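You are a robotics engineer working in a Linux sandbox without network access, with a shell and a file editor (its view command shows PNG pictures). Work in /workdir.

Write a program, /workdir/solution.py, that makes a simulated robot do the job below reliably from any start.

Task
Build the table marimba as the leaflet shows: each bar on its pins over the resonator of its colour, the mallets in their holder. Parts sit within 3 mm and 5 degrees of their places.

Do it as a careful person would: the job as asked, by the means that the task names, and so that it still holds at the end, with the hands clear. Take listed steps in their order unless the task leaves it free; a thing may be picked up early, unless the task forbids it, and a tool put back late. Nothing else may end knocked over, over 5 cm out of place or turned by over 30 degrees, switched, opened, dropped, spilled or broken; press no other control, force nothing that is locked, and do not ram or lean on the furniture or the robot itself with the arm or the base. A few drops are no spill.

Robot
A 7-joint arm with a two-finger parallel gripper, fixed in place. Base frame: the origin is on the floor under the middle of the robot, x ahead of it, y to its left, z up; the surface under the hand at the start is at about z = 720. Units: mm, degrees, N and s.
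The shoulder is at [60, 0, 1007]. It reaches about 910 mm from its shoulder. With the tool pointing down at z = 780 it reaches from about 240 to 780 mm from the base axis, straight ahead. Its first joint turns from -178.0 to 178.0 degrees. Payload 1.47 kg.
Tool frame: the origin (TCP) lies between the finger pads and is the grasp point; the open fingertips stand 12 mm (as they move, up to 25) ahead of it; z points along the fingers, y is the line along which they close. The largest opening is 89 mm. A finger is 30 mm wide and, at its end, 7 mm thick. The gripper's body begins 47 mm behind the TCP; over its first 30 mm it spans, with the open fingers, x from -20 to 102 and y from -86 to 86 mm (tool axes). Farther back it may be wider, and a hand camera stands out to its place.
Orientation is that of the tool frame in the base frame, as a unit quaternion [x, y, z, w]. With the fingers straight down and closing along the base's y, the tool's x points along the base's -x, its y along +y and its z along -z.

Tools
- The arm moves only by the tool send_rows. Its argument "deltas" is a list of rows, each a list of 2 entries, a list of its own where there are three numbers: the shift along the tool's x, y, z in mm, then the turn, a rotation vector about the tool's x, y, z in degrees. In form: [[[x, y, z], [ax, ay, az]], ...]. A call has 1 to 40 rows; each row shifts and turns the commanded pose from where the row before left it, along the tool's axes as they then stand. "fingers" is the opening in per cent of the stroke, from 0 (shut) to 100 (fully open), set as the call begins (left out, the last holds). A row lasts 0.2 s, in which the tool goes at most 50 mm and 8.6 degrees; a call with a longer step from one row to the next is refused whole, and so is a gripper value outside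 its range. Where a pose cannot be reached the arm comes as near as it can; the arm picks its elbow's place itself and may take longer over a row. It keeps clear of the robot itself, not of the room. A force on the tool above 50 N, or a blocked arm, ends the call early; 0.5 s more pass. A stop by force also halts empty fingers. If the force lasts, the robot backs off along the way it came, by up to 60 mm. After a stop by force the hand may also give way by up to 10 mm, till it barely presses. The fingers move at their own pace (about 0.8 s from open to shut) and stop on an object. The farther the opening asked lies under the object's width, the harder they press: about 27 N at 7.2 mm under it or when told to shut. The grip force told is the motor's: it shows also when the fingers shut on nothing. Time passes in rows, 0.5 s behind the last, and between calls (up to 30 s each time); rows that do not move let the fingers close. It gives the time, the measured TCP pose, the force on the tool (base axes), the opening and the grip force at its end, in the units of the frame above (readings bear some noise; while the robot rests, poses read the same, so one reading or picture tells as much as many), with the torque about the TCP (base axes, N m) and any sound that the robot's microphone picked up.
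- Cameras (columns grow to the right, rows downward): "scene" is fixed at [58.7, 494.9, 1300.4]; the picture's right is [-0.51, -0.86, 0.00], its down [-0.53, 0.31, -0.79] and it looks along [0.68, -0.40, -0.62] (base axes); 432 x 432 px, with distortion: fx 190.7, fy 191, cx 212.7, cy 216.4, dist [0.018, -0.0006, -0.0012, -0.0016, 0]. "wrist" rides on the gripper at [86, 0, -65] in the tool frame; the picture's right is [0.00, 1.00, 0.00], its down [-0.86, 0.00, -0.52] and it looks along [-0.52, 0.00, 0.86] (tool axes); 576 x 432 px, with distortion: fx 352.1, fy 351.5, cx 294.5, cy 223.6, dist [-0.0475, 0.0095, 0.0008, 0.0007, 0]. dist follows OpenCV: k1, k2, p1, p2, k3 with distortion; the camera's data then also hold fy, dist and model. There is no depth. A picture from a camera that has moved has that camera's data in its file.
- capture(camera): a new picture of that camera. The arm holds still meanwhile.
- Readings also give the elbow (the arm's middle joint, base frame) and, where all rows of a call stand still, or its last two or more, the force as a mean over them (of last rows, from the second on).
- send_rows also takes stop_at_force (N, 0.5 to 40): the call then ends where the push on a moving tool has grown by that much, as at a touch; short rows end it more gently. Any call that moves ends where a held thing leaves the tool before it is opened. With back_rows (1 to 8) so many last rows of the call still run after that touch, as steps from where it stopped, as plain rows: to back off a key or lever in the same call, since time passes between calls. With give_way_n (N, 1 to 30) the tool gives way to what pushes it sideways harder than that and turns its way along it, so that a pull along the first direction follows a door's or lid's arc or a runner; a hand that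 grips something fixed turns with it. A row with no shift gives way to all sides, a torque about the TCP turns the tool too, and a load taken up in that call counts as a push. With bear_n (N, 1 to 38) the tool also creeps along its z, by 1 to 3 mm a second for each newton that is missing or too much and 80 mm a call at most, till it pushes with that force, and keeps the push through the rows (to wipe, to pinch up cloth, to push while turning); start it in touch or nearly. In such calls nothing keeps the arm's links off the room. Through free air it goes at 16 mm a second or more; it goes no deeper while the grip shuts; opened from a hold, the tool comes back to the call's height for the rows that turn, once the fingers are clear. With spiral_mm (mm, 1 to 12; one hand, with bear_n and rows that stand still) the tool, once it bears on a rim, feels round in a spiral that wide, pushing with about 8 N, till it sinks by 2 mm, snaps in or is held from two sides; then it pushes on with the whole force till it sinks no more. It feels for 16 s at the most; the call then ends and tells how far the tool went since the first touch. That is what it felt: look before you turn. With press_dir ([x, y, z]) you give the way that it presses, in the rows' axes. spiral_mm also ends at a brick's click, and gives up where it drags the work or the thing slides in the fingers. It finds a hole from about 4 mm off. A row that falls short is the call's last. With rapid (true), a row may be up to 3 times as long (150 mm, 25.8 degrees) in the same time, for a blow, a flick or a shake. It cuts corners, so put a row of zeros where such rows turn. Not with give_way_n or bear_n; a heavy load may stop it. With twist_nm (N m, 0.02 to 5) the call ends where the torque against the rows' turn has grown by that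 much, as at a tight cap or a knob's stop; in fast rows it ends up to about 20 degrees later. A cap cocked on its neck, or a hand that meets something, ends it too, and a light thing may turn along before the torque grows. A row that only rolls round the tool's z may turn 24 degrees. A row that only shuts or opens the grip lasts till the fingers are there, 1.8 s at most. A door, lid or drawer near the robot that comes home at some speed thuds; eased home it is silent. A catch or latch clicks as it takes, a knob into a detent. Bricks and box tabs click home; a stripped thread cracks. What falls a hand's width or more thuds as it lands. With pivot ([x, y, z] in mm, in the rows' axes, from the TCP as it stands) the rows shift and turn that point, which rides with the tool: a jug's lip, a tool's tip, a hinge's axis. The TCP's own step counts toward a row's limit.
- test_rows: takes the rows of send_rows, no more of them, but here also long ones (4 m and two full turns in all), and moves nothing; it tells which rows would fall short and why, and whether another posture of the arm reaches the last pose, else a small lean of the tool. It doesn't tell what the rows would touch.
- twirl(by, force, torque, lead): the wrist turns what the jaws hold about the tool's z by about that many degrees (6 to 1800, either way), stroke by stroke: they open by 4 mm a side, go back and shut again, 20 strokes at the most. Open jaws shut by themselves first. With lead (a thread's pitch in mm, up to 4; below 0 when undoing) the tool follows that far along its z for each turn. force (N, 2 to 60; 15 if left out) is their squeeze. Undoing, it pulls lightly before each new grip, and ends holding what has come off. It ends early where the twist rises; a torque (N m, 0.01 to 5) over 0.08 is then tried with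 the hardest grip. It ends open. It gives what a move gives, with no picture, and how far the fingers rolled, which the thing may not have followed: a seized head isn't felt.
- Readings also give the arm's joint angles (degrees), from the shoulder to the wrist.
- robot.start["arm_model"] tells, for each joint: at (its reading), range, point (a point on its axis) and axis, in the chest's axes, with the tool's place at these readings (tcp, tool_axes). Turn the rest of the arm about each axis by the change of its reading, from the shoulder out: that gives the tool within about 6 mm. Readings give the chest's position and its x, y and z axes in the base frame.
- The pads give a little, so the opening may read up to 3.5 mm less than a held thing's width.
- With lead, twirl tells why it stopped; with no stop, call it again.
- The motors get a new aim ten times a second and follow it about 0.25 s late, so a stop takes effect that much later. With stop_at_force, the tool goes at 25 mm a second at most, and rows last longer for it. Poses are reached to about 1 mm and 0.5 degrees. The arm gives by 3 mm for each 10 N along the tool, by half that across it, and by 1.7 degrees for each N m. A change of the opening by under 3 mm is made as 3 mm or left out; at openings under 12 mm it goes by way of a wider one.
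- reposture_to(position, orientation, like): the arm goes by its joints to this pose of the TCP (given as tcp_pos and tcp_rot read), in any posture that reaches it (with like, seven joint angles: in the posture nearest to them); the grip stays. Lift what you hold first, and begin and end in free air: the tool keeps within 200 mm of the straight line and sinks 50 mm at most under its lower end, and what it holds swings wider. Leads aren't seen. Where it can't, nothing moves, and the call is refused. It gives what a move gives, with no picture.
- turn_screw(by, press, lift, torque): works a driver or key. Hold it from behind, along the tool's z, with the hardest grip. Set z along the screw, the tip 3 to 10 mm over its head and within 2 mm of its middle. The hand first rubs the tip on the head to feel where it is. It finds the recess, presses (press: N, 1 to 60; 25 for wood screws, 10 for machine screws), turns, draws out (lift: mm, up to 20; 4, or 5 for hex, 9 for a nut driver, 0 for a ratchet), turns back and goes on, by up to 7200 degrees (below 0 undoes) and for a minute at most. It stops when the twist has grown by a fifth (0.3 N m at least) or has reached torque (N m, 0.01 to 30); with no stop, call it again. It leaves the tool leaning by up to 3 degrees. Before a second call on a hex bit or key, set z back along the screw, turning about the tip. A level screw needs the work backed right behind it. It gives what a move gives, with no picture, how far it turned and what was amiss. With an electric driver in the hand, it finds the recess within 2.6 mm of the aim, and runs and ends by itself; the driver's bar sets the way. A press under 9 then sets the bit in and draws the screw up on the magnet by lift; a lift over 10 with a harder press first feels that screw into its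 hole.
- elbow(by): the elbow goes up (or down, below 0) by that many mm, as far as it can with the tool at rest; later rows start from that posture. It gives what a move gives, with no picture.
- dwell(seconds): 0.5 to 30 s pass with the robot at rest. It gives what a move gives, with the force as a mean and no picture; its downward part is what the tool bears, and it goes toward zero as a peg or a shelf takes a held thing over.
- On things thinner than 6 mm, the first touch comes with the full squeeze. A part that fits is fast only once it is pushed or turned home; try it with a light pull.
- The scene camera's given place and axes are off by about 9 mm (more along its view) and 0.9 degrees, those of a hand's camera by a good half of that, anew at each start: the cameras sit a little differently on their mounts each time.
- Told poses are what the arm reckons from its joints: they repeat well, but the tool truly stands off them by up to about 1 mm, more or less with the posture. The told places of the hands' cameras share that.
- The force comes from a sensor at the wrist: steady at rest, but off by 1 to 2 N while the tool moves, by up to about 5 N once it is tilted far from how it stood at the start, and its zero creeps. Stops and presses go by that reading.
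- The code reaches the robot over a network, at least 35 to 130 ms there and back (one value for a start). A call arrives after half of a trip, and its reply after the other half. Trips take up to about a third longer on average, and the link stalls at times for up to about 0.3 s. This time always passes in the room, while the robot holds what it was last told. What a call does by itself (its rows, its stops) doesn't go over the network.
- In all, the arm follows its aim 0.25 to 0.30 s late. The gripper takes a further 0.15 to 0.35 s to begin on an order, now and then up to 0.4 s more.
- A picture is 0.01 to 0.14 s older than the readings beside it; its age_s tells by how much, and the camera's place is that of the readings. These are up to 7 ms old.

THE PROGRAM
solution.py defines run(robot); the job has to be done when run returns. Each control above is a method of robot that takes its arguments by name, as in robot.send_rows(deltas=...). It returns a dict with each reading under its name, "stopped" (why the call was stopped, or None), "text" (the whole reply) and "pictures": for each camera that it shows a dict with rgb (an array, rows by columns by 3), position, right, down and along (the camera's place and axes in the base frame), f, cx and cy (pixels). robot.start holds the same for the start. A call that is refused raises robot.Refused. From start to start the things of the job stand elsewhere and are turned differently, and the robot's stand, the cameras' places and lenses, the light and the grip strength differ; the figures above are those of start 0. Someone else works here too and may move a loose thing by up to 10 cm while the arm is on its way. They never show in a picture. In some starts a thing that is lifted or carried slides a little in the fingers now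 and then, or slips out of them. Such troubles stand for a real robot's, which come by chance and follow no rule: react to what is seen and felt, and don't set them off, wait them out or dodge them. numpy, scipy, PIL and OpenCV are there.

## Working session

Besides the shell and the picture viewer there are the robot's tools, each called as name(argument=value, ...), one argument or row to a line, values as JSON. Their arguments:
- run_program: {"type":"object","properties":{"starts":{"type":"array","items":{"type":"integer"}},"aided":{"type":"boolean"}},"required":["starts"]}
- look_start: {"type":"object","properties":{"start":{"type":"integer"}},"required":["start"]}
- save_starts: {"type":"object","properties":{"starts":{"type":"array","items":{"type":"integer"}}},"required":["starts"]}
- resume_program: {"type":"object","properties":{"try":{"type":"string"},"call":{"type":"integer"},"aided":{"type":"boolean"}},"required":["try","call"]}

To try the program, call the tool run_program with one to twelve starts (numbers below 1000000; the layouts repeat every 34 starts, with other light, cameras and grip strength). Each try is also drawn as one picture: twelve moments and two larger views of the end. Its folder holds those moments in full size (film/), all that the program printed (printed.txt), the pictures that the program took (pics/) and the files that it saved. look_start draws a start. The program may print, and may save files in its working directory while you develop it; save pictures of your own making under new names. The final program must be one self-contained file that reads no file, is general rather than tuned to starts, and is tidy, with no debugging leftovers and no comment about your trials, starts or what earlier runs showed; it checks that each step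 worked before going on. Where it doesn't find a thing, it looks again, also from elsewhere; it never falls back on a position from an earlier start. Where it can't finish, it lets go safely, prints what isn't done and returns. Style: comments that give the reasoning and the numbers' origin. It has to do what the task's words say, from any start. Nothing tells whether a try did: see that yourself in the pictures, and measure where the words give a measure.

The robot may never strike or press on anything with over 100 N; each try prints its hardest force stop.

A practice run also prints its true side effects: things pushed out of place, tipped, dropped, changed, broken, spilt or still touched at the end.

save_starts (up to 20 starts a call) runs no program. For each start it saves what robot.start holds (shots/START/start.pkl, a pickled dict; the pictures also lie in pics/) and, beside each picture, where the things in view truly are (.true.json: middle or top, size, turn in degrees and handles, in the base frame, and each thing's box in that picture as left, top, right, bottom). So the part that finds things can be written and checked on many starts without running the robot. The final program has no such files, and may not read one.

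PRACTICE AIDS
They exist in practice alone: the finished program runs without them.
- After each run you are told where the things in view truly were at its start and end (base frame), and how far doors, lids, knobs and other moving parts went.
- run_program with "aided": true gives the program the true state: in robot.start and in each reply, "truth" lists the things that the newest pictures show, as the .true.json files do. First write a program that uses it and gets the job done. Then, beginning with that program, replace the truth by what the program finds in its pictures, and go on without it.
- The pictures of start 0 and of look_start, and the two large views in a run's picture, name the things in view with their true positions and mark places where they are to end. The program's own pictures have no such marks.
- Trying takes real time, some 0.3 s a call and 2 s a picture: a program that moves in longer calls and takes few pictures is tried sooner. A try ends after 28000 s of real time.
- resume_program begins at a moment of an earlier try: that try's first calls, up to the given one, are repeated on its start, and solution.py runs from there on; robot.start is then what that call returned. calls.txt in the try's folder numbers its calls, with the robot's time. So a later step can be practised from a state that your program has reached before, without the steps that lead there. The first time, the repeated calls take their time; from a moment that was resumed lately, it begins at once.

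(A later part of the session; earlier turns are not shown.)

```bash
cd /workdir && sed -n 330,800p src/g_job.py
```

```text
                return plan._replace(path=paths[0]), places
        raise Trouble(f"the {part.name} is not where it seemed to be")

    def take(self, part, plan):
        arm, grip = self.arm, plan.path[0]
        self.arrive(arm.slide(plan.path[2], grip @ pose(-35 * Z), step=20))
        # Fingertips that are to end just over something go on till they touch it: that gives the deepest hold.
        by_touch = finger_boxes(plan.width).gaps(self.fixed(), grip @ pose(1.5 * Z))[0] < 0
        if not arm.slide(grip @ pose(2 * by_touch * Z), step=4, feel=5):
            if apply(inverse(grip), arm.tool[:3, 3])[2] < -2:
                arm.slide(plan.path[3], step=15)
                part.at = None
                raise Trouble(f"the fingers met something on their way to the {part.name}")
        # The frame is light: a part that jams in it would drag it along.
        in_frame = part.shape.boxes.gaps(Boxes.join([FRAME.boxes.at(self.frame), self.boxes_of(True)]), part.at)[0] < -2
        arm.close_gently() if in_frame else arm.fingers(0)
        # The pads give by up to 3.5 mm.
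        if not plan.width - 4.5 < arm.opening < plan.width + 2.5:
            arm.fingers(plan.opening)
            arm.slide(plan.path[3], step=15)
            part.at = None
            raise Trouble(f"the fingers did not close on the {part.name} as they should")
        self.held, self.plan = part, plan._replace(hold=inverse(part.at) @ arm.tool)
        part.origin, part.at = part.at, None
        if in_frame:
            arm.draw_up(way_in(part) + 5)
        start = arm.aim
        self.arrive(arm.slide(raised(start, 6), raised(start, 16), raised(start, LIFT), step=12))

    def sight_held(self):
        """Looks at the held part. Gives the picture and the part's pose in it, and notes how it is held."""
        part, picture = self.held, self.look()
        guess, things, axes = picture.tool @ inverse(self.plan.hold), self.things(), picture.tool[:3, :3]

        def fitted(start, reaches, play, bonus=0.0):
            at = fit(part.shape, start, [picture], things, reaches, play, axes)
            return Match(part.shape, at, [picture], things, within=1.2).edges + bonus, at

        # One picture leaves depth and pitch vague, so unless it clearly says otherwise the part is as it was taken.
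        firm = (0.4, 0.5, 0.4, 0.3, 0.3, 0.3)
        sliding = (6, 1, 6, 1, 8, 1)        # between flat pads it can only slide, and turn about their axis
        if part.kind == "mallet":           # a round head turns every way, but cannot slide far and still be held
            firm, sliding = (1.5, 0.5, 0.1, 3, 3, 1), (3, 0.5, 1, 8, 8, 1)
        fits = [fitted(guess, (12, 9) + WIDE if part.kind == "mallet" else (6,) + WIDE[2:], firm, 0.07),
                fitted(guess, (12, 9) + WIDE, sliding)]
        if max(score for score, _ in fits) < 0.75:
            pad = picture.tool @ pose(18 * Z)
            slips = spread_over(lattice(range(-12, 13, 3), [0], range(-15, 10, 3)),
                                [rot(by * Y) for by in np.arange(-40, 41, 2.5)])
            search = Search(part.shape, [picture], NOTHING, guess[2, 3])
            fits += [fitted(at, WIDE, sliding) for at in search.best(pad @ slips @ inverse(pad) @ guess, (0.7,) * 6)[0]]
        score, at = max(fits, key=lambda pair: pair[0])
        if score > 0.55:
            self.plan = self.plan._replace(hold=inverse(at) @ picture.tool)
        return picture, score > 0.55

    def line_up(self, places):
        """Holds the part over its goal and checks that by sight. Gives the tool's pose with the part in its goal."""
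        part = self.held
        for _ in range(6):
            before = self.plan
            self.travel(raised(before.goal, places.rise) @ before.hold, before.goal @ before.hold)
            picture, seen = self.sight_held()
            self.check_hold()
            far, turned = apart(before.hold, self.plan.hold)
            if far > 3 or turned > 3:       # it has slid: the fingers may need other room now
                plan = self.planner(part).choose(None, [(before.width, self.plan.hold[None], np.zeros(1))], places)
                if plan is None:
                    raise Trouble(f"the {part.name} has slid too far in the fingers")
                self.plan = self.plan._replace(goal=plan.goal, drop=plan.drop)
                continue
            if places.final:
                self.track_frame([picture])
                self.plan = self.plan._replace(goal=self.seat_near(part, self.plan.goal))
            target = self.plan.goal @ self.plan.hold
            # The tool comes to rest about half a millimetre farther out than it is told.
            return nudge(target, -0.5 * unit(target[:3, 3] * (1, 1, 0)))
        raise Trouble(f"the {part.name} keeps sliding in the fingers")

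    def start_in(self, target):
        """Starts a long part into its seat. Gives the target, mended by what was felt, or None if an end stays out.

        An end that lands beside its slot or dowel makes hardly any force, since the part turns in the fingers at
        0.4 N m, but it shows in the torque. That end is rubbed about in steps of 1.5 mm, less than its play.
        """
        arm, mouth = self.arm, way_in(self.held)
        arm.slide(raised(target, mouth + 4), step=3)
        free, along, end = arm.wrench, self.plan.goal[:3, 0], np.zeros(3)
        for back, aside in ((0, 0), (1.5, 0), (0, 1.5), (0, -1.5), (1.5, -1.5), (1.5, 1.5)):
            tried = nudge(target, aside * np.cross(Z, end) - back * end)
            arm.slide(raised(tried, mouth - 4), step=2)
            self.check_hold()
            force, torque = arm.wrench - free
            tipping = np.cross(Z, torque) @ along
            if force[2] < 3 and abs(tipping) < 0.15:
                return tried
            end = end if end.any() else along * np.copysign(1, tipping)
        # The ends are out of the camera's sight: the part may well stand out farther at this one than thought.
        self.plan = self.plan._replace(hold=inverse(nudge(self.plan.goal, 1.5 * end)) @ self.plan.goal @ self.plan.hold)
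        return None

    def lower(self, target):
        """Lowers the held part till it touches, or is as low as it is to go."""
        arm, drop = self.arm, self.plan.drop
        above = arm.aim[2, 3] - target[2, 3]
        end = raised(target, drop or -4)
        if above > 14:
            arm.slide(raised(target, above - 2), step=3)
        if above - drop < 14 or arm.slide(raised(end, 10), step=4.5, feel=7):
            arm.slide(end, step=2, feel=6)
        self.check_hold()

    def work_in(self, target, search):
        """Helps a part that has stuck on its way in. Says whether it is home.

        On a taper it needs only a push and a hand that gives way; on a rim the hand has to search.
        """
        arm = self.arm
        for manner in [{"give_way_n": 2}] + search * [{"spiral_mm": 3}]:
            # A part that has missed its hole stands 11 mm too high at the least.
            left = arm.tool[2, 3] - target[2, 3] - self.plan.drop
            if left > 4.5 and (self.held.kind != "mallet" or left < HOLDER_DEPTH - 2):     # a point would only skid
                arm.press(min(1.5 + left / 12, 8), **manner)
                self.check_hold()
        left = arm.tool[2, 3] - target[2, 3] - self.plan.drop
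        if self.plan.drop and left < -1:
            arm.slide(raised(arm.aim, -left), step=4)
        return left < 6

    def lean(self, target):
        """Leaves a mallet as upright as it will stay: on its point it topples right across the hole's play.

        Moving the head 7 mm aside levers the point to one wall; moving it 4 mm to the other side then levers the
        point to the hole's middle. The stick rests on the rim, with its own middle 2.3 mm off the axis.
        """
        arm = self.arm
        outward = np.copysign(1, (target[:3, 3] - apply(self.frame, HOLDER_Y * Y)) @ target[:3, 1]) * Y
        down = raised(target, arm.tool[2, 3] - target[2, 3] - 0.5)
        up = raised(down, 2)
        arm.slide(up, up @ pose(-7 * outward), up @ pose(4 * outward), down @ pose(4 * outward), step=1)

    def put(self, places):
        """Brings the held part to its goal, lets go and checks in a picture that it is there."""
        part, arm = self.held, self.arm
        for attempt in range(5):
            target = self.line_up(places)
            height = arm.aim[2, 3]
            if places.final and part.kind in ("panel", "rail"):
                target = self.start_in(target)
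            if target is not None:
                self.lower(target)
                if not places.final or self.work_in(target, attempt > 0):
                    break
            arm.draw_up(height - arm.tool[2, 3])
            self.check_hold()
            if attempt % 2:
                self.look_at_frame()
        else:
            raise Trouble(f"the {part.name} does not go in")
        if places.final and part.kind == "mallet":
            self.lean(target)
        self.let_go(self.plan.goal)
        picture = self.look()
        if not places.final:
            part.moves += 1
            self.recheck([picture], part.seen, 150, part)
            return
        self.track_frame([picture])
        part.done = self.sits(part, [picture]) or self.sits(part, self.look_at_frame())
        if not part.done:
            part.at = None
            raise Trouble(f"the {part.name} did not stay in its place")

    def sits(self, part, pictures):
        """Whether pictures show a part in its seat. It is sought at the seat's height: depth is hard to see."""
        guess = seat = self.seat_near(part, part.at)
        things, leans = self.things(part), part.kind == "mallet"
        if leans:
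            guess = leanings(seat)[Search(part.shape, pictures, things, seat[2, 3]).scores(leanings(seat)).argmax()]
        at = fit(part.shape, guess, pictures, things, WIDE, (2, 2, 0.1, *[1 if leans else 0.1] * 2, 2))
        # No part has more than 2 mm of play where it meets what takes it.
        miss = np.linalg.norm(apply(at, part.shape.ends) - apply(seat, part.shape.ends), axis=1).max()
        if miss > 3 or Match(part.shape, at, pictures, things, within=1.5).edges < 0.65:
            return False
        part.at = at
        return True

    def look_at_frame(self):
        pictures = self.look_from((apply(self.frame, eye), apply(self.frame, target), yaw)
                                  for eye, target, yaw in INSPECTION)
        if not pictures:
            raise Trouble("the arm finds no way to look at the frame")
        self.track_frame(pictures)
        return pictures

    def let_go(self, at):
        """Opens the fingers a little and draws them straight up off the part, which is then at that pose."""
        part, arm, self.held = self.held, self.arm, None
        part.at, part.seen = at, at[:3, 3]
        arm.fingers(self.plan.width + LET_GO)
        start = arm.aim
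        arm.slide(raised(start, 5), raised(start, 25), raised(start, 70), step=15)

    def put_back(self):
        """Sets the held part down where it was taken from."""
        part = self.held
        self.plan = self.plan._replace(goal=part.origin, drop=0)
        try:
            self.travel(raised(part.origin, LIFT) @ self.plan.hold, part.origin @ self.plan.hold)
            self.lower(part.origin @ self.plan.hold)
        except Trouble:
            if self.held:
                self.arm.slide(raised(self.arm.aim, TABLE_Z - self.load().lowest(self.arm.aim)), step=4, feel=4)
        if self.held:
            self.let_go(self.arm.aim @ inverse(self.plan.hold))

    def install(self, part):
        """One go at a part. Says what went wrong, if anything."""
        try:
            while not part.done:
                plan, places = self.approach(part)
                self.take(part, plan)
                self.put(places)
        except Trouble as trouble:
            print(f"{part.name}: {trouble}")
            if self.held:
                self.put_back()

    def build(self):
        """Goes through the leaflet's steps. Each is checked from three sides before the next one covers it."""
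        self.find_the_frame()
        self.locate(self.overview)
        resonators, panel, rails, bars, mallets = ([part for part in self.parts if part.kind == kind]
                                                   for kind in ("resonator", "panel", "rail", "bar", "mallet"))
        # Those that stand go first, the tallest first: they topple at a touch.
        resonators.sort(key=lambda part: 0 if part.at is None else -part.at[2, 3])
        for step in (resonators, panel, rails, bars[:4], bars, bars + mallets):
            for _ in range(4):
                for part in step:
                    self.install(part)
                pictures = self.look_at_frame()
                for part in step:
                    if part.done and not self.sits(part, pictures):
                        print(f"{part.name}: it has left its place")
                        part.done, part.at = False, None
                if all(part.done for part in step):
                    break
            else:
                raise Trouble("a step of the leaflet could not be finished")

    def give_up(self):
        """Sets down what is held and takes the hand out of the way."""
        try:
            if self.held:
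                self.put_back()
            self.arm.slide(raised(self.arm.aim, max(0.0, TABLE_Z + 250 - self.load().lowest(self.arm.aim))), feel=10)
        except Trouble as trouble:
            print("The hand could not be taken away:", trouble)


def run(robot):
    job = Job(robot)
    try:
        job.build()
    except Trouble as trouble:
        print("Stopped:", trouble)
        job.give_up()
    left = [part.name for part in job.parts if not part.done]
    print("Not done: " + ", ".join(left) if left else "The marimba is built.")
```

```bash
cd /workdir && cat src/c_seeing.py
```

```text
# ------------------------------------------------------------------------------------------------ seeing

# The wrist camera's told place on the tool, as in the task; its axes are right, down and along.
MOUNT = pose((86.25, 0, -64.65), rot(-31.12 * Y) @ rot(90 * Z))

# Per paint: hue in degrees, its tolerance, the range of saturation and the range of brightness.
TINTS = {"red": (1, 6, 0.4, 1, 0.28, 1), "orange": (32, 5, 0.45, 1, 0.5, 1), "yellow": (54, 6, 0.4, 1, 0.45, 1),
         "green": (115, 20, 0.25, 1, 0.2, 1), "teal": (176, 14, 0.3, 1, 0.25, 1), "blue": (227, 12, 0.25, 1, 0.18, 1),
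         "purple": (288, 18, 0.22, 1, 0.18, 1), "rosewood": (11, 7, 0.25, 0.9, 0.07, 0.78),
         "mahogany": (25, 5, 0.35, 0.7, 0.4, 1), "pale": (44, 14, 0.12, 0.75, 0.3, 1),
         "felt": (2, 7, 0.45, 0.9, 0.35, 0.85), "black": (0, 360, 0, 1, 0, 0.3), "grey": (0, 360, 0, 0.18, 0.3, 1),
         "paper": (0, 360, 0, 0.15, 0.55, 1)}


def facing(points, normals, eye):
    """The cosine between each normal and the way to the eye, or to each of several eyes."""
    distance = np.sqrt((eye ** 2).sum(-1, keepdims=True) - 2 * eye @ points.T + (points ** 2).sum(1))
    return (eye @ normals.T - (points * normals).sum(1)) / distance


def edges_showing(edges, eye):
    """Which edge samples face the eye. A face seen all but edge on blurs its two edges into one: they are left out."""
    one, other = facing(edges[:, :3], edges[:, 6:9], eye), facing(edges[:, :3], edges[:, 9:12], eye)
    sharp = (np.maximum(one, other) > 0.1) & (abs(np.minimum(one, other) - 0.03) > 0.025)
    return np.where(edges[:, 12] > 0, one * other < 0, sharp)


def spots_showing(spots, eye):
    return facing(spots[:, :3], spots[:, 3:6], eye) > 0.25


class Picture:
    """A picture of the wrist camera. mount_error is the camera's true pose in its told one."""

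    def __init__(self, data, opening, mount_error):
        self.rgb = np.asarray(data["rgb"], np.float32)
        self.focal = np.array([data["f"], data.get("fy", data["f"])])
        self.centre = np.array([data["cx"], data["cy"]])
        self.dist = np.array(data.get("dist", np.zeros(5)), float)
        self.size = np.array(self.rgb.shape[1::-1])
        axes = Rotation.from_matrix(np.c_[data["right"], data["down"], data["along"]]).as_matrix()
        self.told = pose(data["position"], axes)
        self.tool = self.told @ inverse(MOUNT)
        self.camera = self.told @ mount_error
        self.fingers = finger_boxes(opening).grown(0.8).at(self.tool)
        self._paints = self._slopes = None

    @property
    def eye(self):
        return self.camera[:3, 3]

    def project(self, points):
        """Pixels of points, and which of them lie in the picture."""
        x, y, depth = (self.camera[:3, :3].T @ (points - self.eye).reshape(-1, 3).T).astype(np.float32)
        x, y = x / np.maximum(depth, 1), y / np.maximum(depth, 1)
        k1, k2, p1, p2, k3, fx, fy, cx, cy = np.r_[self.dist, self.focal, self.centre].tolist()
        r2 = np.minimum(x * x + y * y, 2)
        gain = 1 + r2 * (k1 + r2 * (k2 + r2 * k3)) + 2 * p1 * y + 2 * p2 * x
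        column, row = (x * gain + p2 * r2) * fx + cx, (y * gain + p1 * r2) * fy + cy
        inside = (depth > 20) & (column > 3) & (row > 3) & (column < self.size[0] - 4) & (row < self.size[1] - 4)
        return np.c_[column, row].reshape(*points.shape[:-1], 2), inside.reshape(points.shape[:-1])

    def rays(self, pixels):
        matrix = np.array([[self.focal[0], 0, self.centre[0]], [0, self.focal[1], self.centre[1]], [0, 0, 1]])
        flat = cv2.undistortPoints(np.asarray(pixels, float).reshape(-1, 1, 2), matrix, self.dist)[:, 0]
        return unit(np.c_[flat, np.ones(len(flat))] @ self.camera[:3, :3].T)

    def sees(self, points, boxes):
        return self.project(points)[1] & ~Boxes.join([boxes, self.fingers]).hide(self.eye, points)

    def clear_down_to(self, height, boxes):
        """The pixels through which the camera sees down to a height, worked out on an 8 pixel grid."""
        columns, rows = np.meshgrid(*(np.arange(4, size, 8) for size in self.size))
        rays = self.rays(np.c_[columns.ravel(), rows.ravel()])
        ends = self.eye + rays * np.clip((height - self.eye[2]) / np.minimum(rays[:, 2:], -0.1), 1, None)
        clear = ~Boxes.join([boxes, self.fingers]).hide(self.eye, ends).reshape(columns.shape)
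        return cv2.resize(clear.astype(np.uint8), tuple(self.size), interpolation=cv2.INTER_NEAREST) > 0

    @property
    def paints(self):
        """Per paint, a map of how well each pixel agrees with it, from 0 to 1."""
        if self._paints is None:
            hue, saturation, value = cv2.split(cv2.cvtColor(cv2.GaussianBlur(self.rgb / 255, (0, 0), 0.8),
                                                            cv2.COLOR_RGB2HSV))
            maps = []
            for name in PAINTS:
                middle, width, s0, s1, v0, v1 = TINTS[name]
                off = np.maximum(abs((hue - middle + 180) % 360 - 180) - width, 0) / 3
                if name == "orange":        # shade turns it towards red, and glare towards yellow
                    off[(saturation > 0.72) & (value > 0.45) & (hue > 19) & (hue < middle)] = 0
                    off[(value > 0.985) & (hue > middle) & (hue < 53)] = 0
                off += (np.maximum(np.where(value > 0.985, s0 / 2, s0) - saturation, 0) +
                        np.maximum(saturation - s1, 0)) / 0.1
                off += (np.maximum(v0 - value, 0) + np.maximum(value - v1, 0)) / 0.1
                maps.append(np.exp(-off * off).astype(np.float16))
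            self._paints = np.array(maps)
        return self._paints

    @property
    def slopes(self):
        """Per direction (8 of them), a map of how much the colour steps that way within about 3 pixels."""
        if self._slopes is None:
            soft = cv2.GaussianBlur(self.rgb, (0, 0), 1.0)
            across, down = (cv2.Sobel(soft, cv2.CV_32F, *order, scale=1 / 8) for order in ((1, 0), (0, 1)))
            xx, xy, yy = ((one * other).sum(2) for one, other in ((across, across), (across, down), (down, down)))
            strength = np.minimum(np.sqrt(xx + yy) / 16, 1)
            way = np.arctan2(2 * xy, xx - yy) / 2
            self._slopes = np.array([cv2.GaussianBlur(cv2.dilate(strength * np.cos(way - np.pi * k / 8) ** 8,
                                                                 np.ones((3, 3))), (0, 0), 1.5)
                                     for k in range(8)], np.float16)
        return self._slopes

    def edge_points(self, edges, at, boxes):
        """Of a shape's edge samples, those in sight: their index, pixel and normal in the picture."""
        points = apply(at, edges[:, :3])
        index = np.nonzero(edges_showing(edges, apply(inverse(at), self.eye)))[0]
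        index = index[self.sees(points[index], boxes)]
        pixels = self.project(points[index])[0]
        tangents = unit(self.project(points[index] + edges[index, 3:6] @ at[:3, :3].T)[0] - pixels)
        return index, pixels, tangents[:, ::-1] * (1, -1)

    def find_edges(self, pixels, normals, reach):
        """Along each normal, the offset to the best colour step within reach pixels (nan if there is none)."""
        if not len(pixels):
            return np.zeros(0)
        steps = np.arange(-reach - 1, reach + 1.01, 0.5)
        line = pixels[:, None] + steps[:, None] * normals[:, None]
        aside = normals[:, None, ::-1] * (1, -1)
        profile = sum(cv2.remap(self.rgb, (line + k * aside).astype(np.float32), None, cv2.INTER_CUBIC,
                                borderMode=cv2.BORDER_REPLICATE) for k in (-1, 0, 1)) / 3
        # Steps are taken relative to the brightness, so that edges in shade count as well.
        slope = np.linalg.norm(profile[:, 2:] - profile[:, :-2], axis=2)
        contrast = slope[:, 1:-1] / (0.35 + profile[:, 2:-2].max(2) / 255)
        peak = (slope[:, 1:-1] >= slope[:, 2:]) & (slope[:, 1:-1] >= slope[:, :-2]) & (contrast > 9)
        merit = peak * np.minimum(contrast, 40) * np.exp(-(steps[2:-2] / reach) ** 2)
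        rows, best = np.arange(len(pixels)), merit.argmax(1)
        before, top, after = (slope[rows, best + k] for k in range(3))
        offset = steps[best + 2] + 0.25 * (before - after) / np.minimum(before - 2 * top + after, -1e-6)
        return np.where(merit.max(1) > 0, offset, np.nan)

    def measure(self, shape, at, boxes, reach):
        """Edge samples found in the picture: their places, how far off each is (pixels), and how that
        changes as the point moves (pixels per mm, base axes)."""
        index, pixels, normals = self.edge_points(shape.edges, at, boxes)
        offset = self.find_edges(pixels, normals, reach)
        found = np.isfinite(offset)
        points = apply(at, shape.edges[index[found], :3])
        local = (points - self.eye) @ self.camera[:3, :3]
        scaled = normals[found] * self.focal / local[:, 2:]
        change = np.c_[scaled, -(scaled * local[:, :2]).sum(1) / local[:, 2]] @ self.camera[:3, :3].T
        return points, offset[found], change


def pose_rows(points, change, origin, axes=np.eye(3)):
    """How edge offsets change with a shift (mm) and a turn (degrees) about origin, both along axes."""
    return np.c_[change @ axes, np.radians(np.cross(points - origin, change)) @ axes]


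def robust_step(rows, offsets, reach, stiffness, pull):
    """A Gauss-Newton step that heeds outliers little; a prior of that stiffness pulls it towards pull."""
    step = np.zeros(rows.shape[1])
    for scale in (0.7, 0.4, 0.25):
        weight = 1 / (1 + ((offsets - rows @ step) / (scale * reach)) ** 2)
        step = np.linalg.solve(rows.T @ (rows * weight[:, None]) + np.diag(stiffness),
                               rows.T @ (weight * offsets) + stiffness * pull)
    return step


LOOSE = (8, 8, 8, 10, 10, 10)               # how far a pose may stray from its guess: mm along, degrees about
LEVEL = (8, 8, 2, 0.05, 0.05, 5)            # the same for a thing that stands on the table
FINE = (3, 2, 2)                            # search widths in pixels, one per round, from a good guess
WIDE = (7, 6, 4, 4, 3, 2, 2)


def fit(shape, guess, pictures, boxes, reaches=WIDE, play=LOOSE, axes=np.eye(3)):
    """Moves a shape till its edges lie on those of the pictures."""
    at = guess
    for reach in reaches:
        hiding = Boxes.join([boxes, shape.boxes.at(at)])
        points, offsets, change = (np.concatenate(part) for part in
                                   zip(*(picture.measure(shape, at, hiding, reach) for picture in pictures)))
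        pull = (np.array(difference(at, guess)) @ axes).ravel()
        step = robust_step(pose_rows(points, change, at[:3, 3], axes), offsets, reach,
                           1 / np.square(play, dtype=float), pull)
        at = nudge(at, axes @ step[:3], axes @ step[3:])
    return at


class Match:
    """How well pictures bear out a shape at a pose: shares of its edges and paints that are found."""

    def __init__(self, shape, at, pictures, boxes, within=1.0):
        hiding = Boxes.join([boxes, shape.boxes.at(at)])
        hits, agreement, names = [], [], []
        points = apply(at, shape.spots[:, :3])
        for picture in pictures:
            _, pixels, normals = picture.edge_points(shape.edges, at, hiding)
            hits.append(np.nan_to_num(abs(picture.find_edges(pixels, normals, 2)), nan=9) < within)
            showing = spots_showing(shape.spots, apply(inverse(at), picture.eye))
            index = np.nonzero(showing & picture.sees(points, hiding))[0]
            column, row = np.rint(picture.project(points[index])[0]).astype(int).T
            names.append(shape.spots[index, 6].astype(int))
            agreement.append(picture.paints[names[-1], row, column].astype(float))
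        hits, agreement, names = (np.concatenate(part) for part in (hits, agreement, names))
        self.count = len(hits)
        self.edges = hits.sum() / (len(hits) + 4)
        # The shape's first paint is the one that tells it from others; out of sight, it counts as doubtful.
        shares = [agreement[names == name].mean() for name in set(names) if (names == name).sum() > 2]
        self.paint = min(shares + [1.0 if (names == shape.spots[0, 6]).sum() > 2 else 0.2])
        self.score = self.edges + 0.4 * self.paint
        # A thing that is there shows over two thirds of its edges; by chance, up to about half are found.
        self.good = self.score > 0.92 and self.paint > 0.15


class Search:
    """A quick and forgiving Match for many poses at once, all of them about the given height."""

    def __init__(self, shape, pictures, boxes, height):
        self.shape, self.pictures, self.boxes = shape, pictures, boxes
        samples = 200 if shape.edges[:, 12].all() else 80       # of a round thing's edges few show at a time
        self.edges = shape.edges[np.random.default_rng(0).permutation(len(shape.edges))[:samples]]
        self.clear = [picture.clear_down_to(height + 35, boxes) for picture in pictures]

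    def scores(self, poses):
        if len(poses) > 2000:
            return np.concatenate([self.scores(poses[k:k + 2000]) for k in range(0, len(poses), 2000)])
        edges, spots, sums = self.edges, self.shape.spots, np.zeros((4, len(poses)))
        for picture, clear in zip(self.pictures, self.clear):
            eyes = np.einsum("ni,nij->nj", picture.eye - poses[:, :3, 3], poses[:, :3, :3])

            def look(points, showing):
                pixels, inside = picture.project(apply(poses, points))
                column, row = np.moveaxis(np.rint(pixels * inside[..., None]).astype(int), -1, 0)
                return pixels, row, column, showing & inside & clear[row, column]

            pixels, row, column, seen = look(edges[:, :3], edges_showing(edges, eyes))
            tangent = picture.project(apply(poses, edges[:, :3] + edges[:, 3:6]))[0] - pixels
            way = np.rint(np.arctan2(tangent[..., 0], -tangent[..., 1]) * 8 / np.pi).astype(int) % 8
            sums[:2] += (picture.slopes[way, row, column] * seen).sum(1, dtype=float), seen.sum(1)
            _, row, column, seen = look(spots[:, :3], spots_showing(spots, eyes))
            sums[2:] += (picture.paints[spots[:, 6].astype(int), row, column] * seen).sum(1, dtype=float), seen.sum(1)
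        return sums[0] / (sums[1] + 8) + sums[2] / (sums[3] + 4)

    def best(self, poses, spread=(4, 4, 4, 6, 6, 6), keep=5):
        """The best few of the guesses that differ, each bettered by random trials (spread: mm, degrees)."""
        corners = apply(poses, self.shape.corners)
        scores, chosen = self.scores(poses), []
        while len(chosen) < keep and scores.max() > 0:
            chosen.append(scores.argmax())
            scores[np.linalg.norm(corners - corners[chosen[-1]], axis=2).max(1) < 15] = 0
        poses, random = poses[chosen or [0]], np.random.default_rng(0)
        for scale in (1, 1, 0.6, 0.35):
            steps = random.normal(size=(60, 6)) * spread * scale
            steps[0] = 0
            trials = np.repeat(poses[:, None], len(steps), 1)
            trials[..., :3, :3] = Rotation.from_rotvec(steps[:, 3:], degrees=True).as_matrix() @ trials[..., :3, :3]
            trials[..., :3, 3] += steps[:, :3]
            scores = self.scores(trials.reshape(-1, 4, 4)).reshape(len(poses), -1)
            poses = trials[np.arange(len(poses)), scores.argmax(1)]
        return poses[np.argsort(-scores.max(1))], -np.sort(-scores.max(1))


def spread_over(places, turns):
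    """Every one of the places with every one of the rotation matrices."""
    poses = np.tile(np.eye(4), (len(places), len(turns), 1, 1))
    poses[..., :3, :3], poses[..., :3, 3] = np.array(turns), np.array(places)[:, None]
    return poses.reshape(-1, 4, 4)


def lattice(*values):
    return np.array(list(itertools.product(*values)), float)


def find_frame(picture, near, reach, yaws):
    """The frame's pose as one picture has it, looked for within reach of a pose, and its Match."""
    steps = np.arange(-reach, reach + 1, 4.0)
    search = Search(FRAME, [picture], NOTHING, TABLE_Z + RACK_TOP)
    guesses = spread_over(near[:3, 3] + lattice(steps, steps, [0]), [rot(yaw * Z) @ near[:3, :3] for yaw in yaws])
    fits = [fit(FRAME, guess, [picture], NOTHING, play=(10, 10, 10, 0.7, 0.7, 2))
            for guess in search.best(guesses, (3, 3, 5, 0, 0, 1), keep=3)[0]]
    return max(((at, Match(FRAME, at, [picture], NOTHING)) for at in fits), key=lambda pair: pair[1].score)


def calibrate(at, pictures):
    """Fits the frame's pose and the camera's seat on its mount together, to pictures from several sides.

    Each told camera pose may be off by itself too, by up to a millimetre. The mount is off by about 5 mm
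    and half a degree, as the task says: too far for the edge search, so each picture is first lined up
    with the frame by itself. Gives the pose and the mount's error, or None.
    """
    used, own, mount_error = [], [], np.eye(4)
    for picture in pictures:
        picture.camera = picture.told
        seen_at, match = find_frame(picture, at, 24, [0])
        if match.edges > 0.75 and match.count > 80:
            error = inverse(picture.told) @ at @ inverse(seen_at) @ picture.told
            used.append(picture)
            own.append(np.r_[error[:3, 3], rot_vector(error[:3, :3])])
    if len(used) < 3:
        return None
    own = np.array(own)
    play = np.r_[20, 20, 5, 0.05, 0.05, 5, 8, 8, 8, 1, 1, 1, np.tile([0.4] * 3 + [0.07] * 3, len(used))]
    for reach in (4, 4, 3, 3, 2, 2):
        rows, offsets = [], []
        for k, picture in enumerate(used):
            picture.camera = picture.told @ pose(own[k, :3], rot(own[k, 3:])) @ mount_error
            points, offset, change = picture.measure(FRAME, at, FRAME.boxes.at(at), reach)
            row = np.zeros((len(points), len(play)))
            row[:, :6] = pose_rows(points, change, at[:3, 3])
            row[:, 6:12] = row[:, 12 + 6 * k:18 + 6 * k] = -pose_rows(points, change, picture.eye,
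                                                                      picture.camera[:3, :3])
            rows.append(row)
            offsets.append(offset)
        pull = -np.r_[0, 0, at[2, 3] - TABLE_Z, rot_vector(at[:3, :3])[:2], 0,
                      mount_error[:3, 3], rot_vector(mount_error[:3, :3]), own.ravel()]
        step = robust_step(np.vstack(rows), np.concatenate(offsets), reach, 1 / play ** 2, pull)
        at = nudge(at, step[:3], step[3:6])
        mount_error = mount_error @ pose(step[6:9], rot(step[9:12]))
        own += step[12:].reshape(-1, 6)
    for picture in pictures:
        if picture not in used:
            picture.camera = picture.told @ mount_error
    return (at, mount_error) if Match(FRAME, at, used, NOTHING).edges > 0.8 else None
```

```bash
cd /workdir && cat src/d_finding.py src/e_arm.py
```

```text
# ----------------------------------------------------------------------------------------------- finding


class Part:
    """One of the kit's loose parts: its shape, where it was last seen (or None) and whether it is built in."""

    def __init__(self, kind, shape, colour=None):
        self.kind, self.shape, self.colour = kind, shape, colour
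        self.name = f"{colour} {kind}" if colour in COLOURS else kind
        self.at, self.done = None, False
        self.grips = self.seen = self.origin = None
        self.moves = 0

    def ways_to_lie(self):
        """Rotations that the part may rest in, near enough for a search to take over."""
        if self.kind == "bar":
            return [rot(yaw * Z) @ rot(pitch * Y) @ rot(roll * X)
                    for yaw, pitch, roll in lattice(range(0, 180, 9), (-9, 0, 9), (-22, 0, 22, 90))]
        rolls = range(0, 90, 15) if self.kind == "resonator" else [0]
        standing = [rot(tip * X) @ rot(roll * Z) for tip in (0, 180) for roll in rolls]
        return standing + [rot(yaw * Z) @ rot(tilt * Y) for yaw, tilt in lattice(range(0, 360, 10), (8, 72, 88, 104))]


def patch_rays(picture, paint):
    """The rays to the patches of a paint, each patch's width and area per mm of its distance, and its purity.

    Paint is purer than wood of the same hue, and black purer than shade: cutting at several levels of purity
    parts a patch from such neighbours in any light.
    """
    soft = cv2.GaussianBlur(picture.rgb, (0, 0), 0.8) / 255
    purity = 0.9 - 3 * soft.max(2) if paint == "black" else np.ptp(soft, axis=2)
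    rows = [np.zeros((0, 6))]
    for level in (0, 0.3, 0.42, 0.54, 0.66):
        mask = (picture.paints[PAINTS.index(paint)] > 0.5) & (purity > level)
        _, labels, stats, _ = cv2.connectedComponentsWithStats(mask.astype(np.uint8))
        mean = np.bincount(labels.ravel(), purity.ravel()) / np.maximum(stats[:, 4], 1)
        rows.append(np.c_[stats, mean][1:][stats[1:, 4] > 25])
    rows = np.vstack(rows)
    rows = rows[rows[:, 4] > 0.25 * rows[:, 2:4].max(1) ** 2]       # not a streak
    rays = picture.rays(rows[:, :2] + (rows[:, 2:4] - 1) / 2) if len(rows) else np.zeros((0, 3))
    return rays, rows[:, 2:4].max(1) / picture.focal[0], rows[:, 4] / picture.focal[0] ** 2, rows[:, 5]


def colour_seeds(paint, pictures, boxes, around, reach):
    """Where rays to patches of a paint meet, within reach of a place, each with one of its rays; likeliest first."""
    patches = [patch_rays(picture, paint) for picture in pictures]
    heights = TABLE_Z + np.arange(6, 230, 3.0)
    seeds = []
    for picture, found in zip(pictures, patches):
        for ray, width, area, purity in zip(*found):
            depth = (heights - picture.eye[2]) / min(ray[2], -0.1)
            points = picture.eye + depth[:, None] * ray
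            # A band, a collar, a head or half a bar shows as a patch 12 to 80 mm across.
            points = points[(area * depth ** 2 > 70) & (width * depth > 12) & (width * depth < 80) & (depth > 60) &
                            (np.linalg.norm(points[:, :2] - around[:2], axis=1) < reach)]
            if not len(points):
                continue
            votes = np.zeros((2, len(points)))
            for other, (rays, *_) in zip(pictures, patches):
                miss = np.linalg.norm(np.cross((points - other.eye)[:, None], rays), axis=2).min(1, initial=99)
                vote = np.exp(-(miss / 9) ** 2)
                votes += vote, np.maximum(other.sees(points, boxes), vote)
            merit = votes[0] / (votes[1] + 1)
            seeds.append((merit.max() + purity * (paint in COLOURS), points[merit.argmax()], ray))
    chosen = []
    for _, point, ray in sorted(seeds, key=lambda seed: -seed[0]):
        if all(np.linalg.norm(point - other) > 14 for other, _ in chosen):
            chosen.append((point, ray))
    return chosen[:8 if paint in COLOURS else 24]


def colour_guesses(part, paint, seed, ray):
    """The part with its painted spot at the seed, or farther along the ray so that it rests on table or tray."""
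    guesses = spread_over([seed - 3 * Z], part.ways_to_lie())
    if part.kind == "resonator":
        guesses = guesses @ pose(COLLAR / 2 * Z)
    if paint == "rosewood":             # the patch is the wood on one side of the band
        guesses = np.concatenate([guesses @ pose(end * (part.shape.length / 4 + 6) * X) for end in (1, -1)])
    above = part.shape.boxes.lowest(guesses) - TABLE_Z - TRAY_TOP / 2
    resting = guesses.copy()
    resting[:, :3, 3] += above[:, None] * ray / -min(ray[2], -0.1)
    return np.concatenate([guesses[above > -12], resting])


def line_guesses(part, pictures, around, reach):
    """Poses of a rail or the panel along each long straight edge in the pictures."""
    # Each way to lie: the roll about the part's length, its middle's height and its upper edges' height.
    ways = [(0, 7, 14), (90, 7, 14), (-90, 7, 14)] if part.kind == "rail" else [(0, 24, 48), (90, 3, 6)]
    guesses = []
    for picture in pictures:
        outline = cv2.Canny(cv2.GaussianBlur(picture.rgb, (0, 0), 0.8).astype(np.uint8), 50, 110)
        lines = cv2.HoughLinesP(outline, 1, np.pi / 360, 50, minLineLength=70, maxLineGap=8)
        for ends, (roll, middle, top), floor in itertools.product([] if lines is None else lines, ways, (0, TRAY_TOP)):
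            rays = picture.rays(ends)
            one, other = picture.eye + rays * (TABLE_Z + floor + top - picture.eye[2]) / np.minimum(rays[:, 2:], -0.1)
            slack = (part.shape.length - np.linalg.norm(other - one)) / 2
            if not -10 < slack < 130:
                continue
            along = unit(other - one)
            axes = np.c_[along, np.cross(Z, along), Z]
            side = abs(part.shape.corners[0] @ rot(roll * X)[1]) if roll else abs(part.shape.corners[0, 1])
            offsets = lattice(np.arange(-max(slack, 0) - 4, max(slack, 0) + 5, 8), (-side, side), [middle - top])
            guesses.append(spread_over((one + other) / 2 + offsets @ axes.T, [axes @ rot(roll * X)]))
    guesses = np.concatenate(guesses) if guesses else np.zeros((0, 4, 4))
    return guesses[np.linalg.norm(guesses[:, :2, 3] - around[:2], axis=1) < reach]


def nearest_views(pictures, place, boxes, most=3):
    """The nearest few pictures that have a clear sight of a place."""
    probe = place + lattice((-15, 15), (-15, 15), [15])
    able = [picture for picture in pictures if picture.sees(probe, boxes).sum() > 1]
    return sorted(able, key=lambda picture: np.linalg.norm(picture.eye - place))[:most]


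def settle(part, guess, pictures, boxes, play=LOOSE, reaches=WIDE):
    """Fits a loose part and settles what pictures leave open. Gives the pose and its Match."""
    at = fit(part.shape, guess, pictures, boxes, reaches, play)
    if part.kind == "bar" and at[2, 2] < 0:
        at = at @ turn(180 * X)         # both faces look alike
    if part.kind == "mallet":           # its roll is free: x is made level
        level = unit(np.cross(Y if at[2, 2] > 0.9 else Z, at[:3, 2]))
        at = pose(at[:3, 3], np.c_[level, np.cross(at[:3, 2], level), at[:3, 2]])
    match = Match(part.shape, at, pictures, boxes)
    # What seems nearly level most likely is level, and rests on what is under it. From above, the lean of a
    # tube or a stick on its point is hardest to tell, but it can hardly have one.
    axis = abs(at[2, :3]).argmax()
    up = at[:3, axis] * np.sign(at[2, axis])
    if part.kind == "resonator" and axis < 2:       # lying, it is propped up by its collar, which stands out by 3 mm
        up = unit(up + 3 / (part.shape.length - COLLAR - TAPER) * at[:3, 2])
    if angle(up, Z) < (18 if axis == 2 and part.kind in ("resonator", "mallet") else 3):
        level = nudge(at, 0 * Z, angle(up, Z) * unit(np.cross(up, Z)))
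        floors = boxes.tops_near(apply(at, part.shape.corners.mean(0)), part.shape.length / 2)
        step = min(floors - part.shape.boxes.lowest(level), key=abs, default=9)
        rests = abs(step) < (4.4 if part.kind == "mallet" else 2.5)
        level = fit(part.shape, nudge(level, rests * step * Z), pictures, boxes, WIDE[3:],
                    (*play[:2], 0.03 if rests else play[2], 0.02, 0.02, 10))
        other = Match(part.shape, level, pictures, boxes)
        if other.edges > match.edges - 0.1:
            return level, other
    return at, match


def find(part, pictures, boxes, around, reach):
    """The poses within reach of a place that the pictures bear out for a part, each with its Match."""
    def tried(groups):
        rough = []
        for guesses, views, spread in groups:
            if views and len(guesses):
                search = Search(part.shape, views, boxes, np.median(guesses[:, 2, 3]))
                rough += zip(*search.best(guesses, spread, 14 if len(groups) == 1 else 3))
        rough = [(guess, nearest_views(pictures, guess[:3, 3], boxes, 4))
                 for guess, _ in sorted(rough, key=lambda pair: -pair[1])[:14]]
        fits = [settle(part, guess, views, boxes) for guess, views in rough if views]
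        return [(at, match) for at, match in fits if match.good and part.shape.boxes.lowest(at) > TABLE_Z - 6]

    if part.kind in ("rail", "panel"):
        views = nearest_views(pictures, around, boxes, 5) or pictures
        return tried([(line_guesses(part, views, around, reach), views, (5, 5, 2, 1, 1, 1))])
    # Glare can wash a colour out; a resonator's black mouth and a bar's dark wood still show then.
    for paint in [part.colour] + {"resonator": ["black"], "bar": ["rosewood"], "mallet": []}[part.kind]:
        found = tried([(colour_guesses(part, paint, seed, ray), nearest_views(pictures, seed, boxes), (4, 4, 4, 6, 6, 6))
                       for seed, ray in colour_seeds(paint, pictures, boxes, around, reach)])
        if found:
            break
    return found


def packed(part, frame, pictures, boxes):
    """The same as find, for the places that the tray has for rails, panel and mallets."""
    places = {"rail": [(-168, -5, 7), (-210, -5, 7)], "panel": [(-124, -5, 24)], "mallet": [(15, -430, 147), (-55, -430, 147)]}
    found = []
    for place in places.get(part.kind, []):
        guess = frame @ pose(place + TRAY_TOP * Z, rot(90 * Z))
        views = nearest_views(pictures, guess[:3, 3], boxes, 4)
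        if views:
            found.append(settle(part, guess, views, boxes))
    return [(at, match) for at, match in found if match.score > 1.1]


def leanings(upright):
    """The poses of a mallet in a hole: 1.8 mm of play over 25 mm let it lean by 4 degrees."""
    leans = [rot(lean) for lean in lattice(np.arange(-4, 4.1, 0.8), np.arange(-4, 4.1, 0.8), [0])]
    return upright @ spread_over([-130 * Z], leans) @ pose(130 * Z)


def find_leaflet(frame, pictures):
    """The leaflet stands behind the frame and leans away from it. Gives its pose and its Match."""
    boxes = FRAME.boxes.at(frame)
    guesses = frame @ spread_over(lattice(np.arange(90, 330, 8), np.arange(-300, 301, 10), [0]),
                                  [rot(yaw * Z) @ rot(LEAFLET_LEAN * Y) for yaw in range(-24, 25, 3)])
    guess = Search(LEAFLET, pictures, boxes, TABLE_Z).best(guesses, (4, 4, 1, 0, 0, 1), 4)[0][0]
    at = fit(LEAFLET, guess, pictures, boxes, play=(10, 10, 3, 0.3, 2, 5))
    return at, Match(LEAFLET, at, pictures, boxes, within=2)


def kit():
    return ([Part("resonator", resonator_shape(colour), colour) for colour in COLOURS] +
            [Part("panel", panel_shape())] + [Part("rail", rail_shape()) for _ in range(2)] +
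            [Part("bar", bar_shape(colour), colour) for colour in COLOURS] +
            [Part("mallet", mallet_shape(), "black") for _ in range(2)])


# --------------------------------------------------------------------------------------------------- arm

STILL = [[0, 0, 0], [0, 0, 0]]


class Trouble(Exception):
    """A step did not work out. The job looks again and tries anew."""


def between(start, end, share):
    shift, vector = difference(start, end)
    return nudge(start, share * shift, share * vector)


def raised(matrix, height):
    return nudge(matrix, height * Z)


def rows_along(way):
    steps = [inverse(one) @ other for one, other in zip(way, way[1:])]
    return [[step[:3, 3].tolist(), rot_vector(step[:3, :3]).tolist()] for step in steps]


class Arm:
    """The arm's kinematics, the pose last commanded (aim) and the latest readings."""

    def __init__(self, robot):
        self.robot, self.reading = robot, robot.start
        model, chest = robot.start["arm_model"], np.array(robot.start["chest position"])
        self.zero, self.points, self.axes = np.array(model["at"]), model["point"] + chest, unit(np.array(model["axis"]))
        self.tip = pose(model["tcp"] + chest, Rotation.from_matrix(np.transpose(model["tool_axes"])).as_matrix())
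        # The model is good to 6 mm; near full stretch that is some 8 degrees of the elbow.
        self.limits = np.array(model["range"]) + np.outer((4, 4, 4, 9, 4, 4, 4), (1, -1))
        self.limits[5, 0] = 18      # with the sixth joint near 0 the wrist is straight, and may flip over
        self.aim = self.tool

    @property
    def tool(self):
        return pose(self.reading["tcp_pos"], Rotation.from_quat(self.reading["tcp_rot"]).as_matrix())

    @property
    def joints(self):
        return np.array(self.reading["joint angles"], float)

    @property
    def opening(self):
        return self.reading["grip_width"]

    @property
    def wrench(self):
        return np.array([self.reading["force"], self.reading["torque"]], float)

    def chain(self, joints):
        """The tool's pose, and a point on each joint's axis and its direction, at these joint angles."""
        carried, points, axes = np.eye(4), [], []
        for point, axis, by in zip(self.points, self.axes, joints - self.zero):
            points.append(apply(carried, point))
            axes.append(carried[:3, :3] @ axis)
            turned = rot(by * axis)
            carried = carried @ pose(point - turned @ point, turned)
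        return carried @ self.tip, np.array(points), np.array(axes)

    def solve(self, target, joints):
        """Joint angles near the given ones that reach a pose, or None. The third joint, the spare one, stays."""
        joints = np.array(joints, float)
        for _ in range(30):
            tool, points, axes = self.chain(joints)
            shift, vector = difference(tool, target)
            error = np.r_[shift, 300 * np.radians(vector)]      # a turn counts as at a lever of 300 mm
            if np.linalg.norm(error) < 1:
                return joints
            jacobian = np.c_[np.cross(axes, tool[:3, 3] - points), 300 * axes].T * (1, 1, 0, 1, 1, 1, 1)
            step = np.degrees(jacobian.T @ np.linalg.solve(jacobian @ jacobian.T + 100 * np.eye(6), error))
            joints += step * min(1, 25 / abs(step).max())
        return None

    def allows(self, joints):
        return joints is not None and (joints > self.limits[:, 0]).all() and (joints < self.limits[:, 1]).all()

    def posture(self, path):
        """The joint angles at each pose of a path that the arm can follow with its elbow up, or None."""
        target = path[0]
        wrist = apply(target, -247 * Z) - self.points[0]        # the wrist's joints lie 247 mm behind the TCP
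        if np.linalg.norm(wrist) > 720:
            return None
        for swing in (0, 35, -35):
            joints = np.array([np.degrees(np.arctan2(wrist[1], wrist[0])) - swing / 3, 10, swing, 90, 0, 70, 0])
            roll = self.chain(joints)[0][:3, :3].T @ target[:3, :3]
            joints[6] = np.degrees(np.arctan2(roll[1, 0] - roll[0, 1], roll[0, 0] + roll[1, 1]))
            joints = self.solve(target, joints)
            if joints is None:
                return None
            joints[6] = (joints[6] + 180) % 360 - 180
            along = [joints]
            while self.allows(along[-1]) and len(along) < len(path):
                along.append(self.solve(path[len(along)], along[-1]))
            if self.allows(along[-1]):
                return np.array(along)
        return None

    def forearm(self, joints):
        """A box round the forearm, which is some 110 mm thick."""
        _, points, axes = self.chain(joints)
        return Boxes.of([(-55, 55, -60, 60, -330, 50)]).at(
            pose(points[5], np.c_[np.cross(axes[5], axes[4]), axes[5], axes[4]]))

    def send(self, rows, **options):
        try:
            self.reading = self.robot.send_rows(deltas=rows, **options)
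        except self.robot.Refused as refusal:
            raise Trouble(f"a move was refused: {refusal}") from refusal
        return self.reading["stopped"]

    def slide(self, *targets, step=30.0, feel=None):
        """Goes in straight lines through poses, step mm a row. Says whether it got through.

        With feel it ends where the force has grown by that many N.
        """
        way = [self.aim]
        for target in targets:
            far, turned = apart(way[-1], target)
            count, start = max(1, int(np.ceil(max(far / step, turned / 6) - 0.01))), way[-1]
            way += [between(start, target, share) for share in np.arange(1, count + 1) / count]
        rows = rows_along(way)
        for first in range(0, len(rows), 40):
            if self.send(rows[first:first + 40], **({"stop_at_force": feel} if feel else {})):
                self.aim = self.tool
                if feel:        # a touch leaves the aim on the line, as far along as the tool got
                    line = way[-1][:3, 3] - way[0][:3, 3]
                    self.aim = between(way[0], way[-1], (self.tool[:3, 3] - way[0][:3, 3]) @ line / (line @ line))
                return False
        self.aim = targets[-1]
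        return True

    def press(self, seconds, **manner):
        """Bears straight down with 8 N, then eases off: the arm gives by 2.4 mm under that force."""
        stopped = self.send([STILL] * round(seconds / 0.2), bear_n=8, press_dir=(-Z @ self.aim[:3, :3]).tolist(), **manner)
        if not stopped:
            self.send(rows_along([self.aim, raised(self.aim, 2)]))
        self.aim = self.tool

    def draw_up(self, height):
        """Rises slowly and gives way sideways, so that a part leaves a close hole without jamming in it."""
        count = int(np.clip(height / 3, 1, 40))
        self.send(rows_along([raised(self.aim, up) for up in np.linspace(0, height, count + 1)]), give_way_n=2)
        self.aim = self.tool

    def swing(self, target, joints):
        """Goes to a pose by the joints."""
        try:
            self.reading = self.robot.reposture_to(position=target[:3, 3].tolist(), like=joints.tolist(),
                                                   orientation=Rotation.from_matrix(target[:3, :3]).as_quat().tolist())
        except self.robot.Refused:
            return False
        self.aim = self.tool if self.reading["stopped"] else target
        return not self.reading["stopped"]

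    def close_gently(self):
        """Shuts the fingers and lets the hand centre itself on a part that cannot come to meet it."""
        self.send([STILL] * 9, fingers=0, give_way_n=1.5)
        self.aim = self.tool

    def fingers(self, opening):
        """Sets the opening in mm; the stroke is 89 mm, and the fingers end 0.4 mm short of what is asked."""
        self.send([STILL], fingers=float(np.clip((opening + 0.4) / 0.89, 0, 100)) if opening else 0)
```

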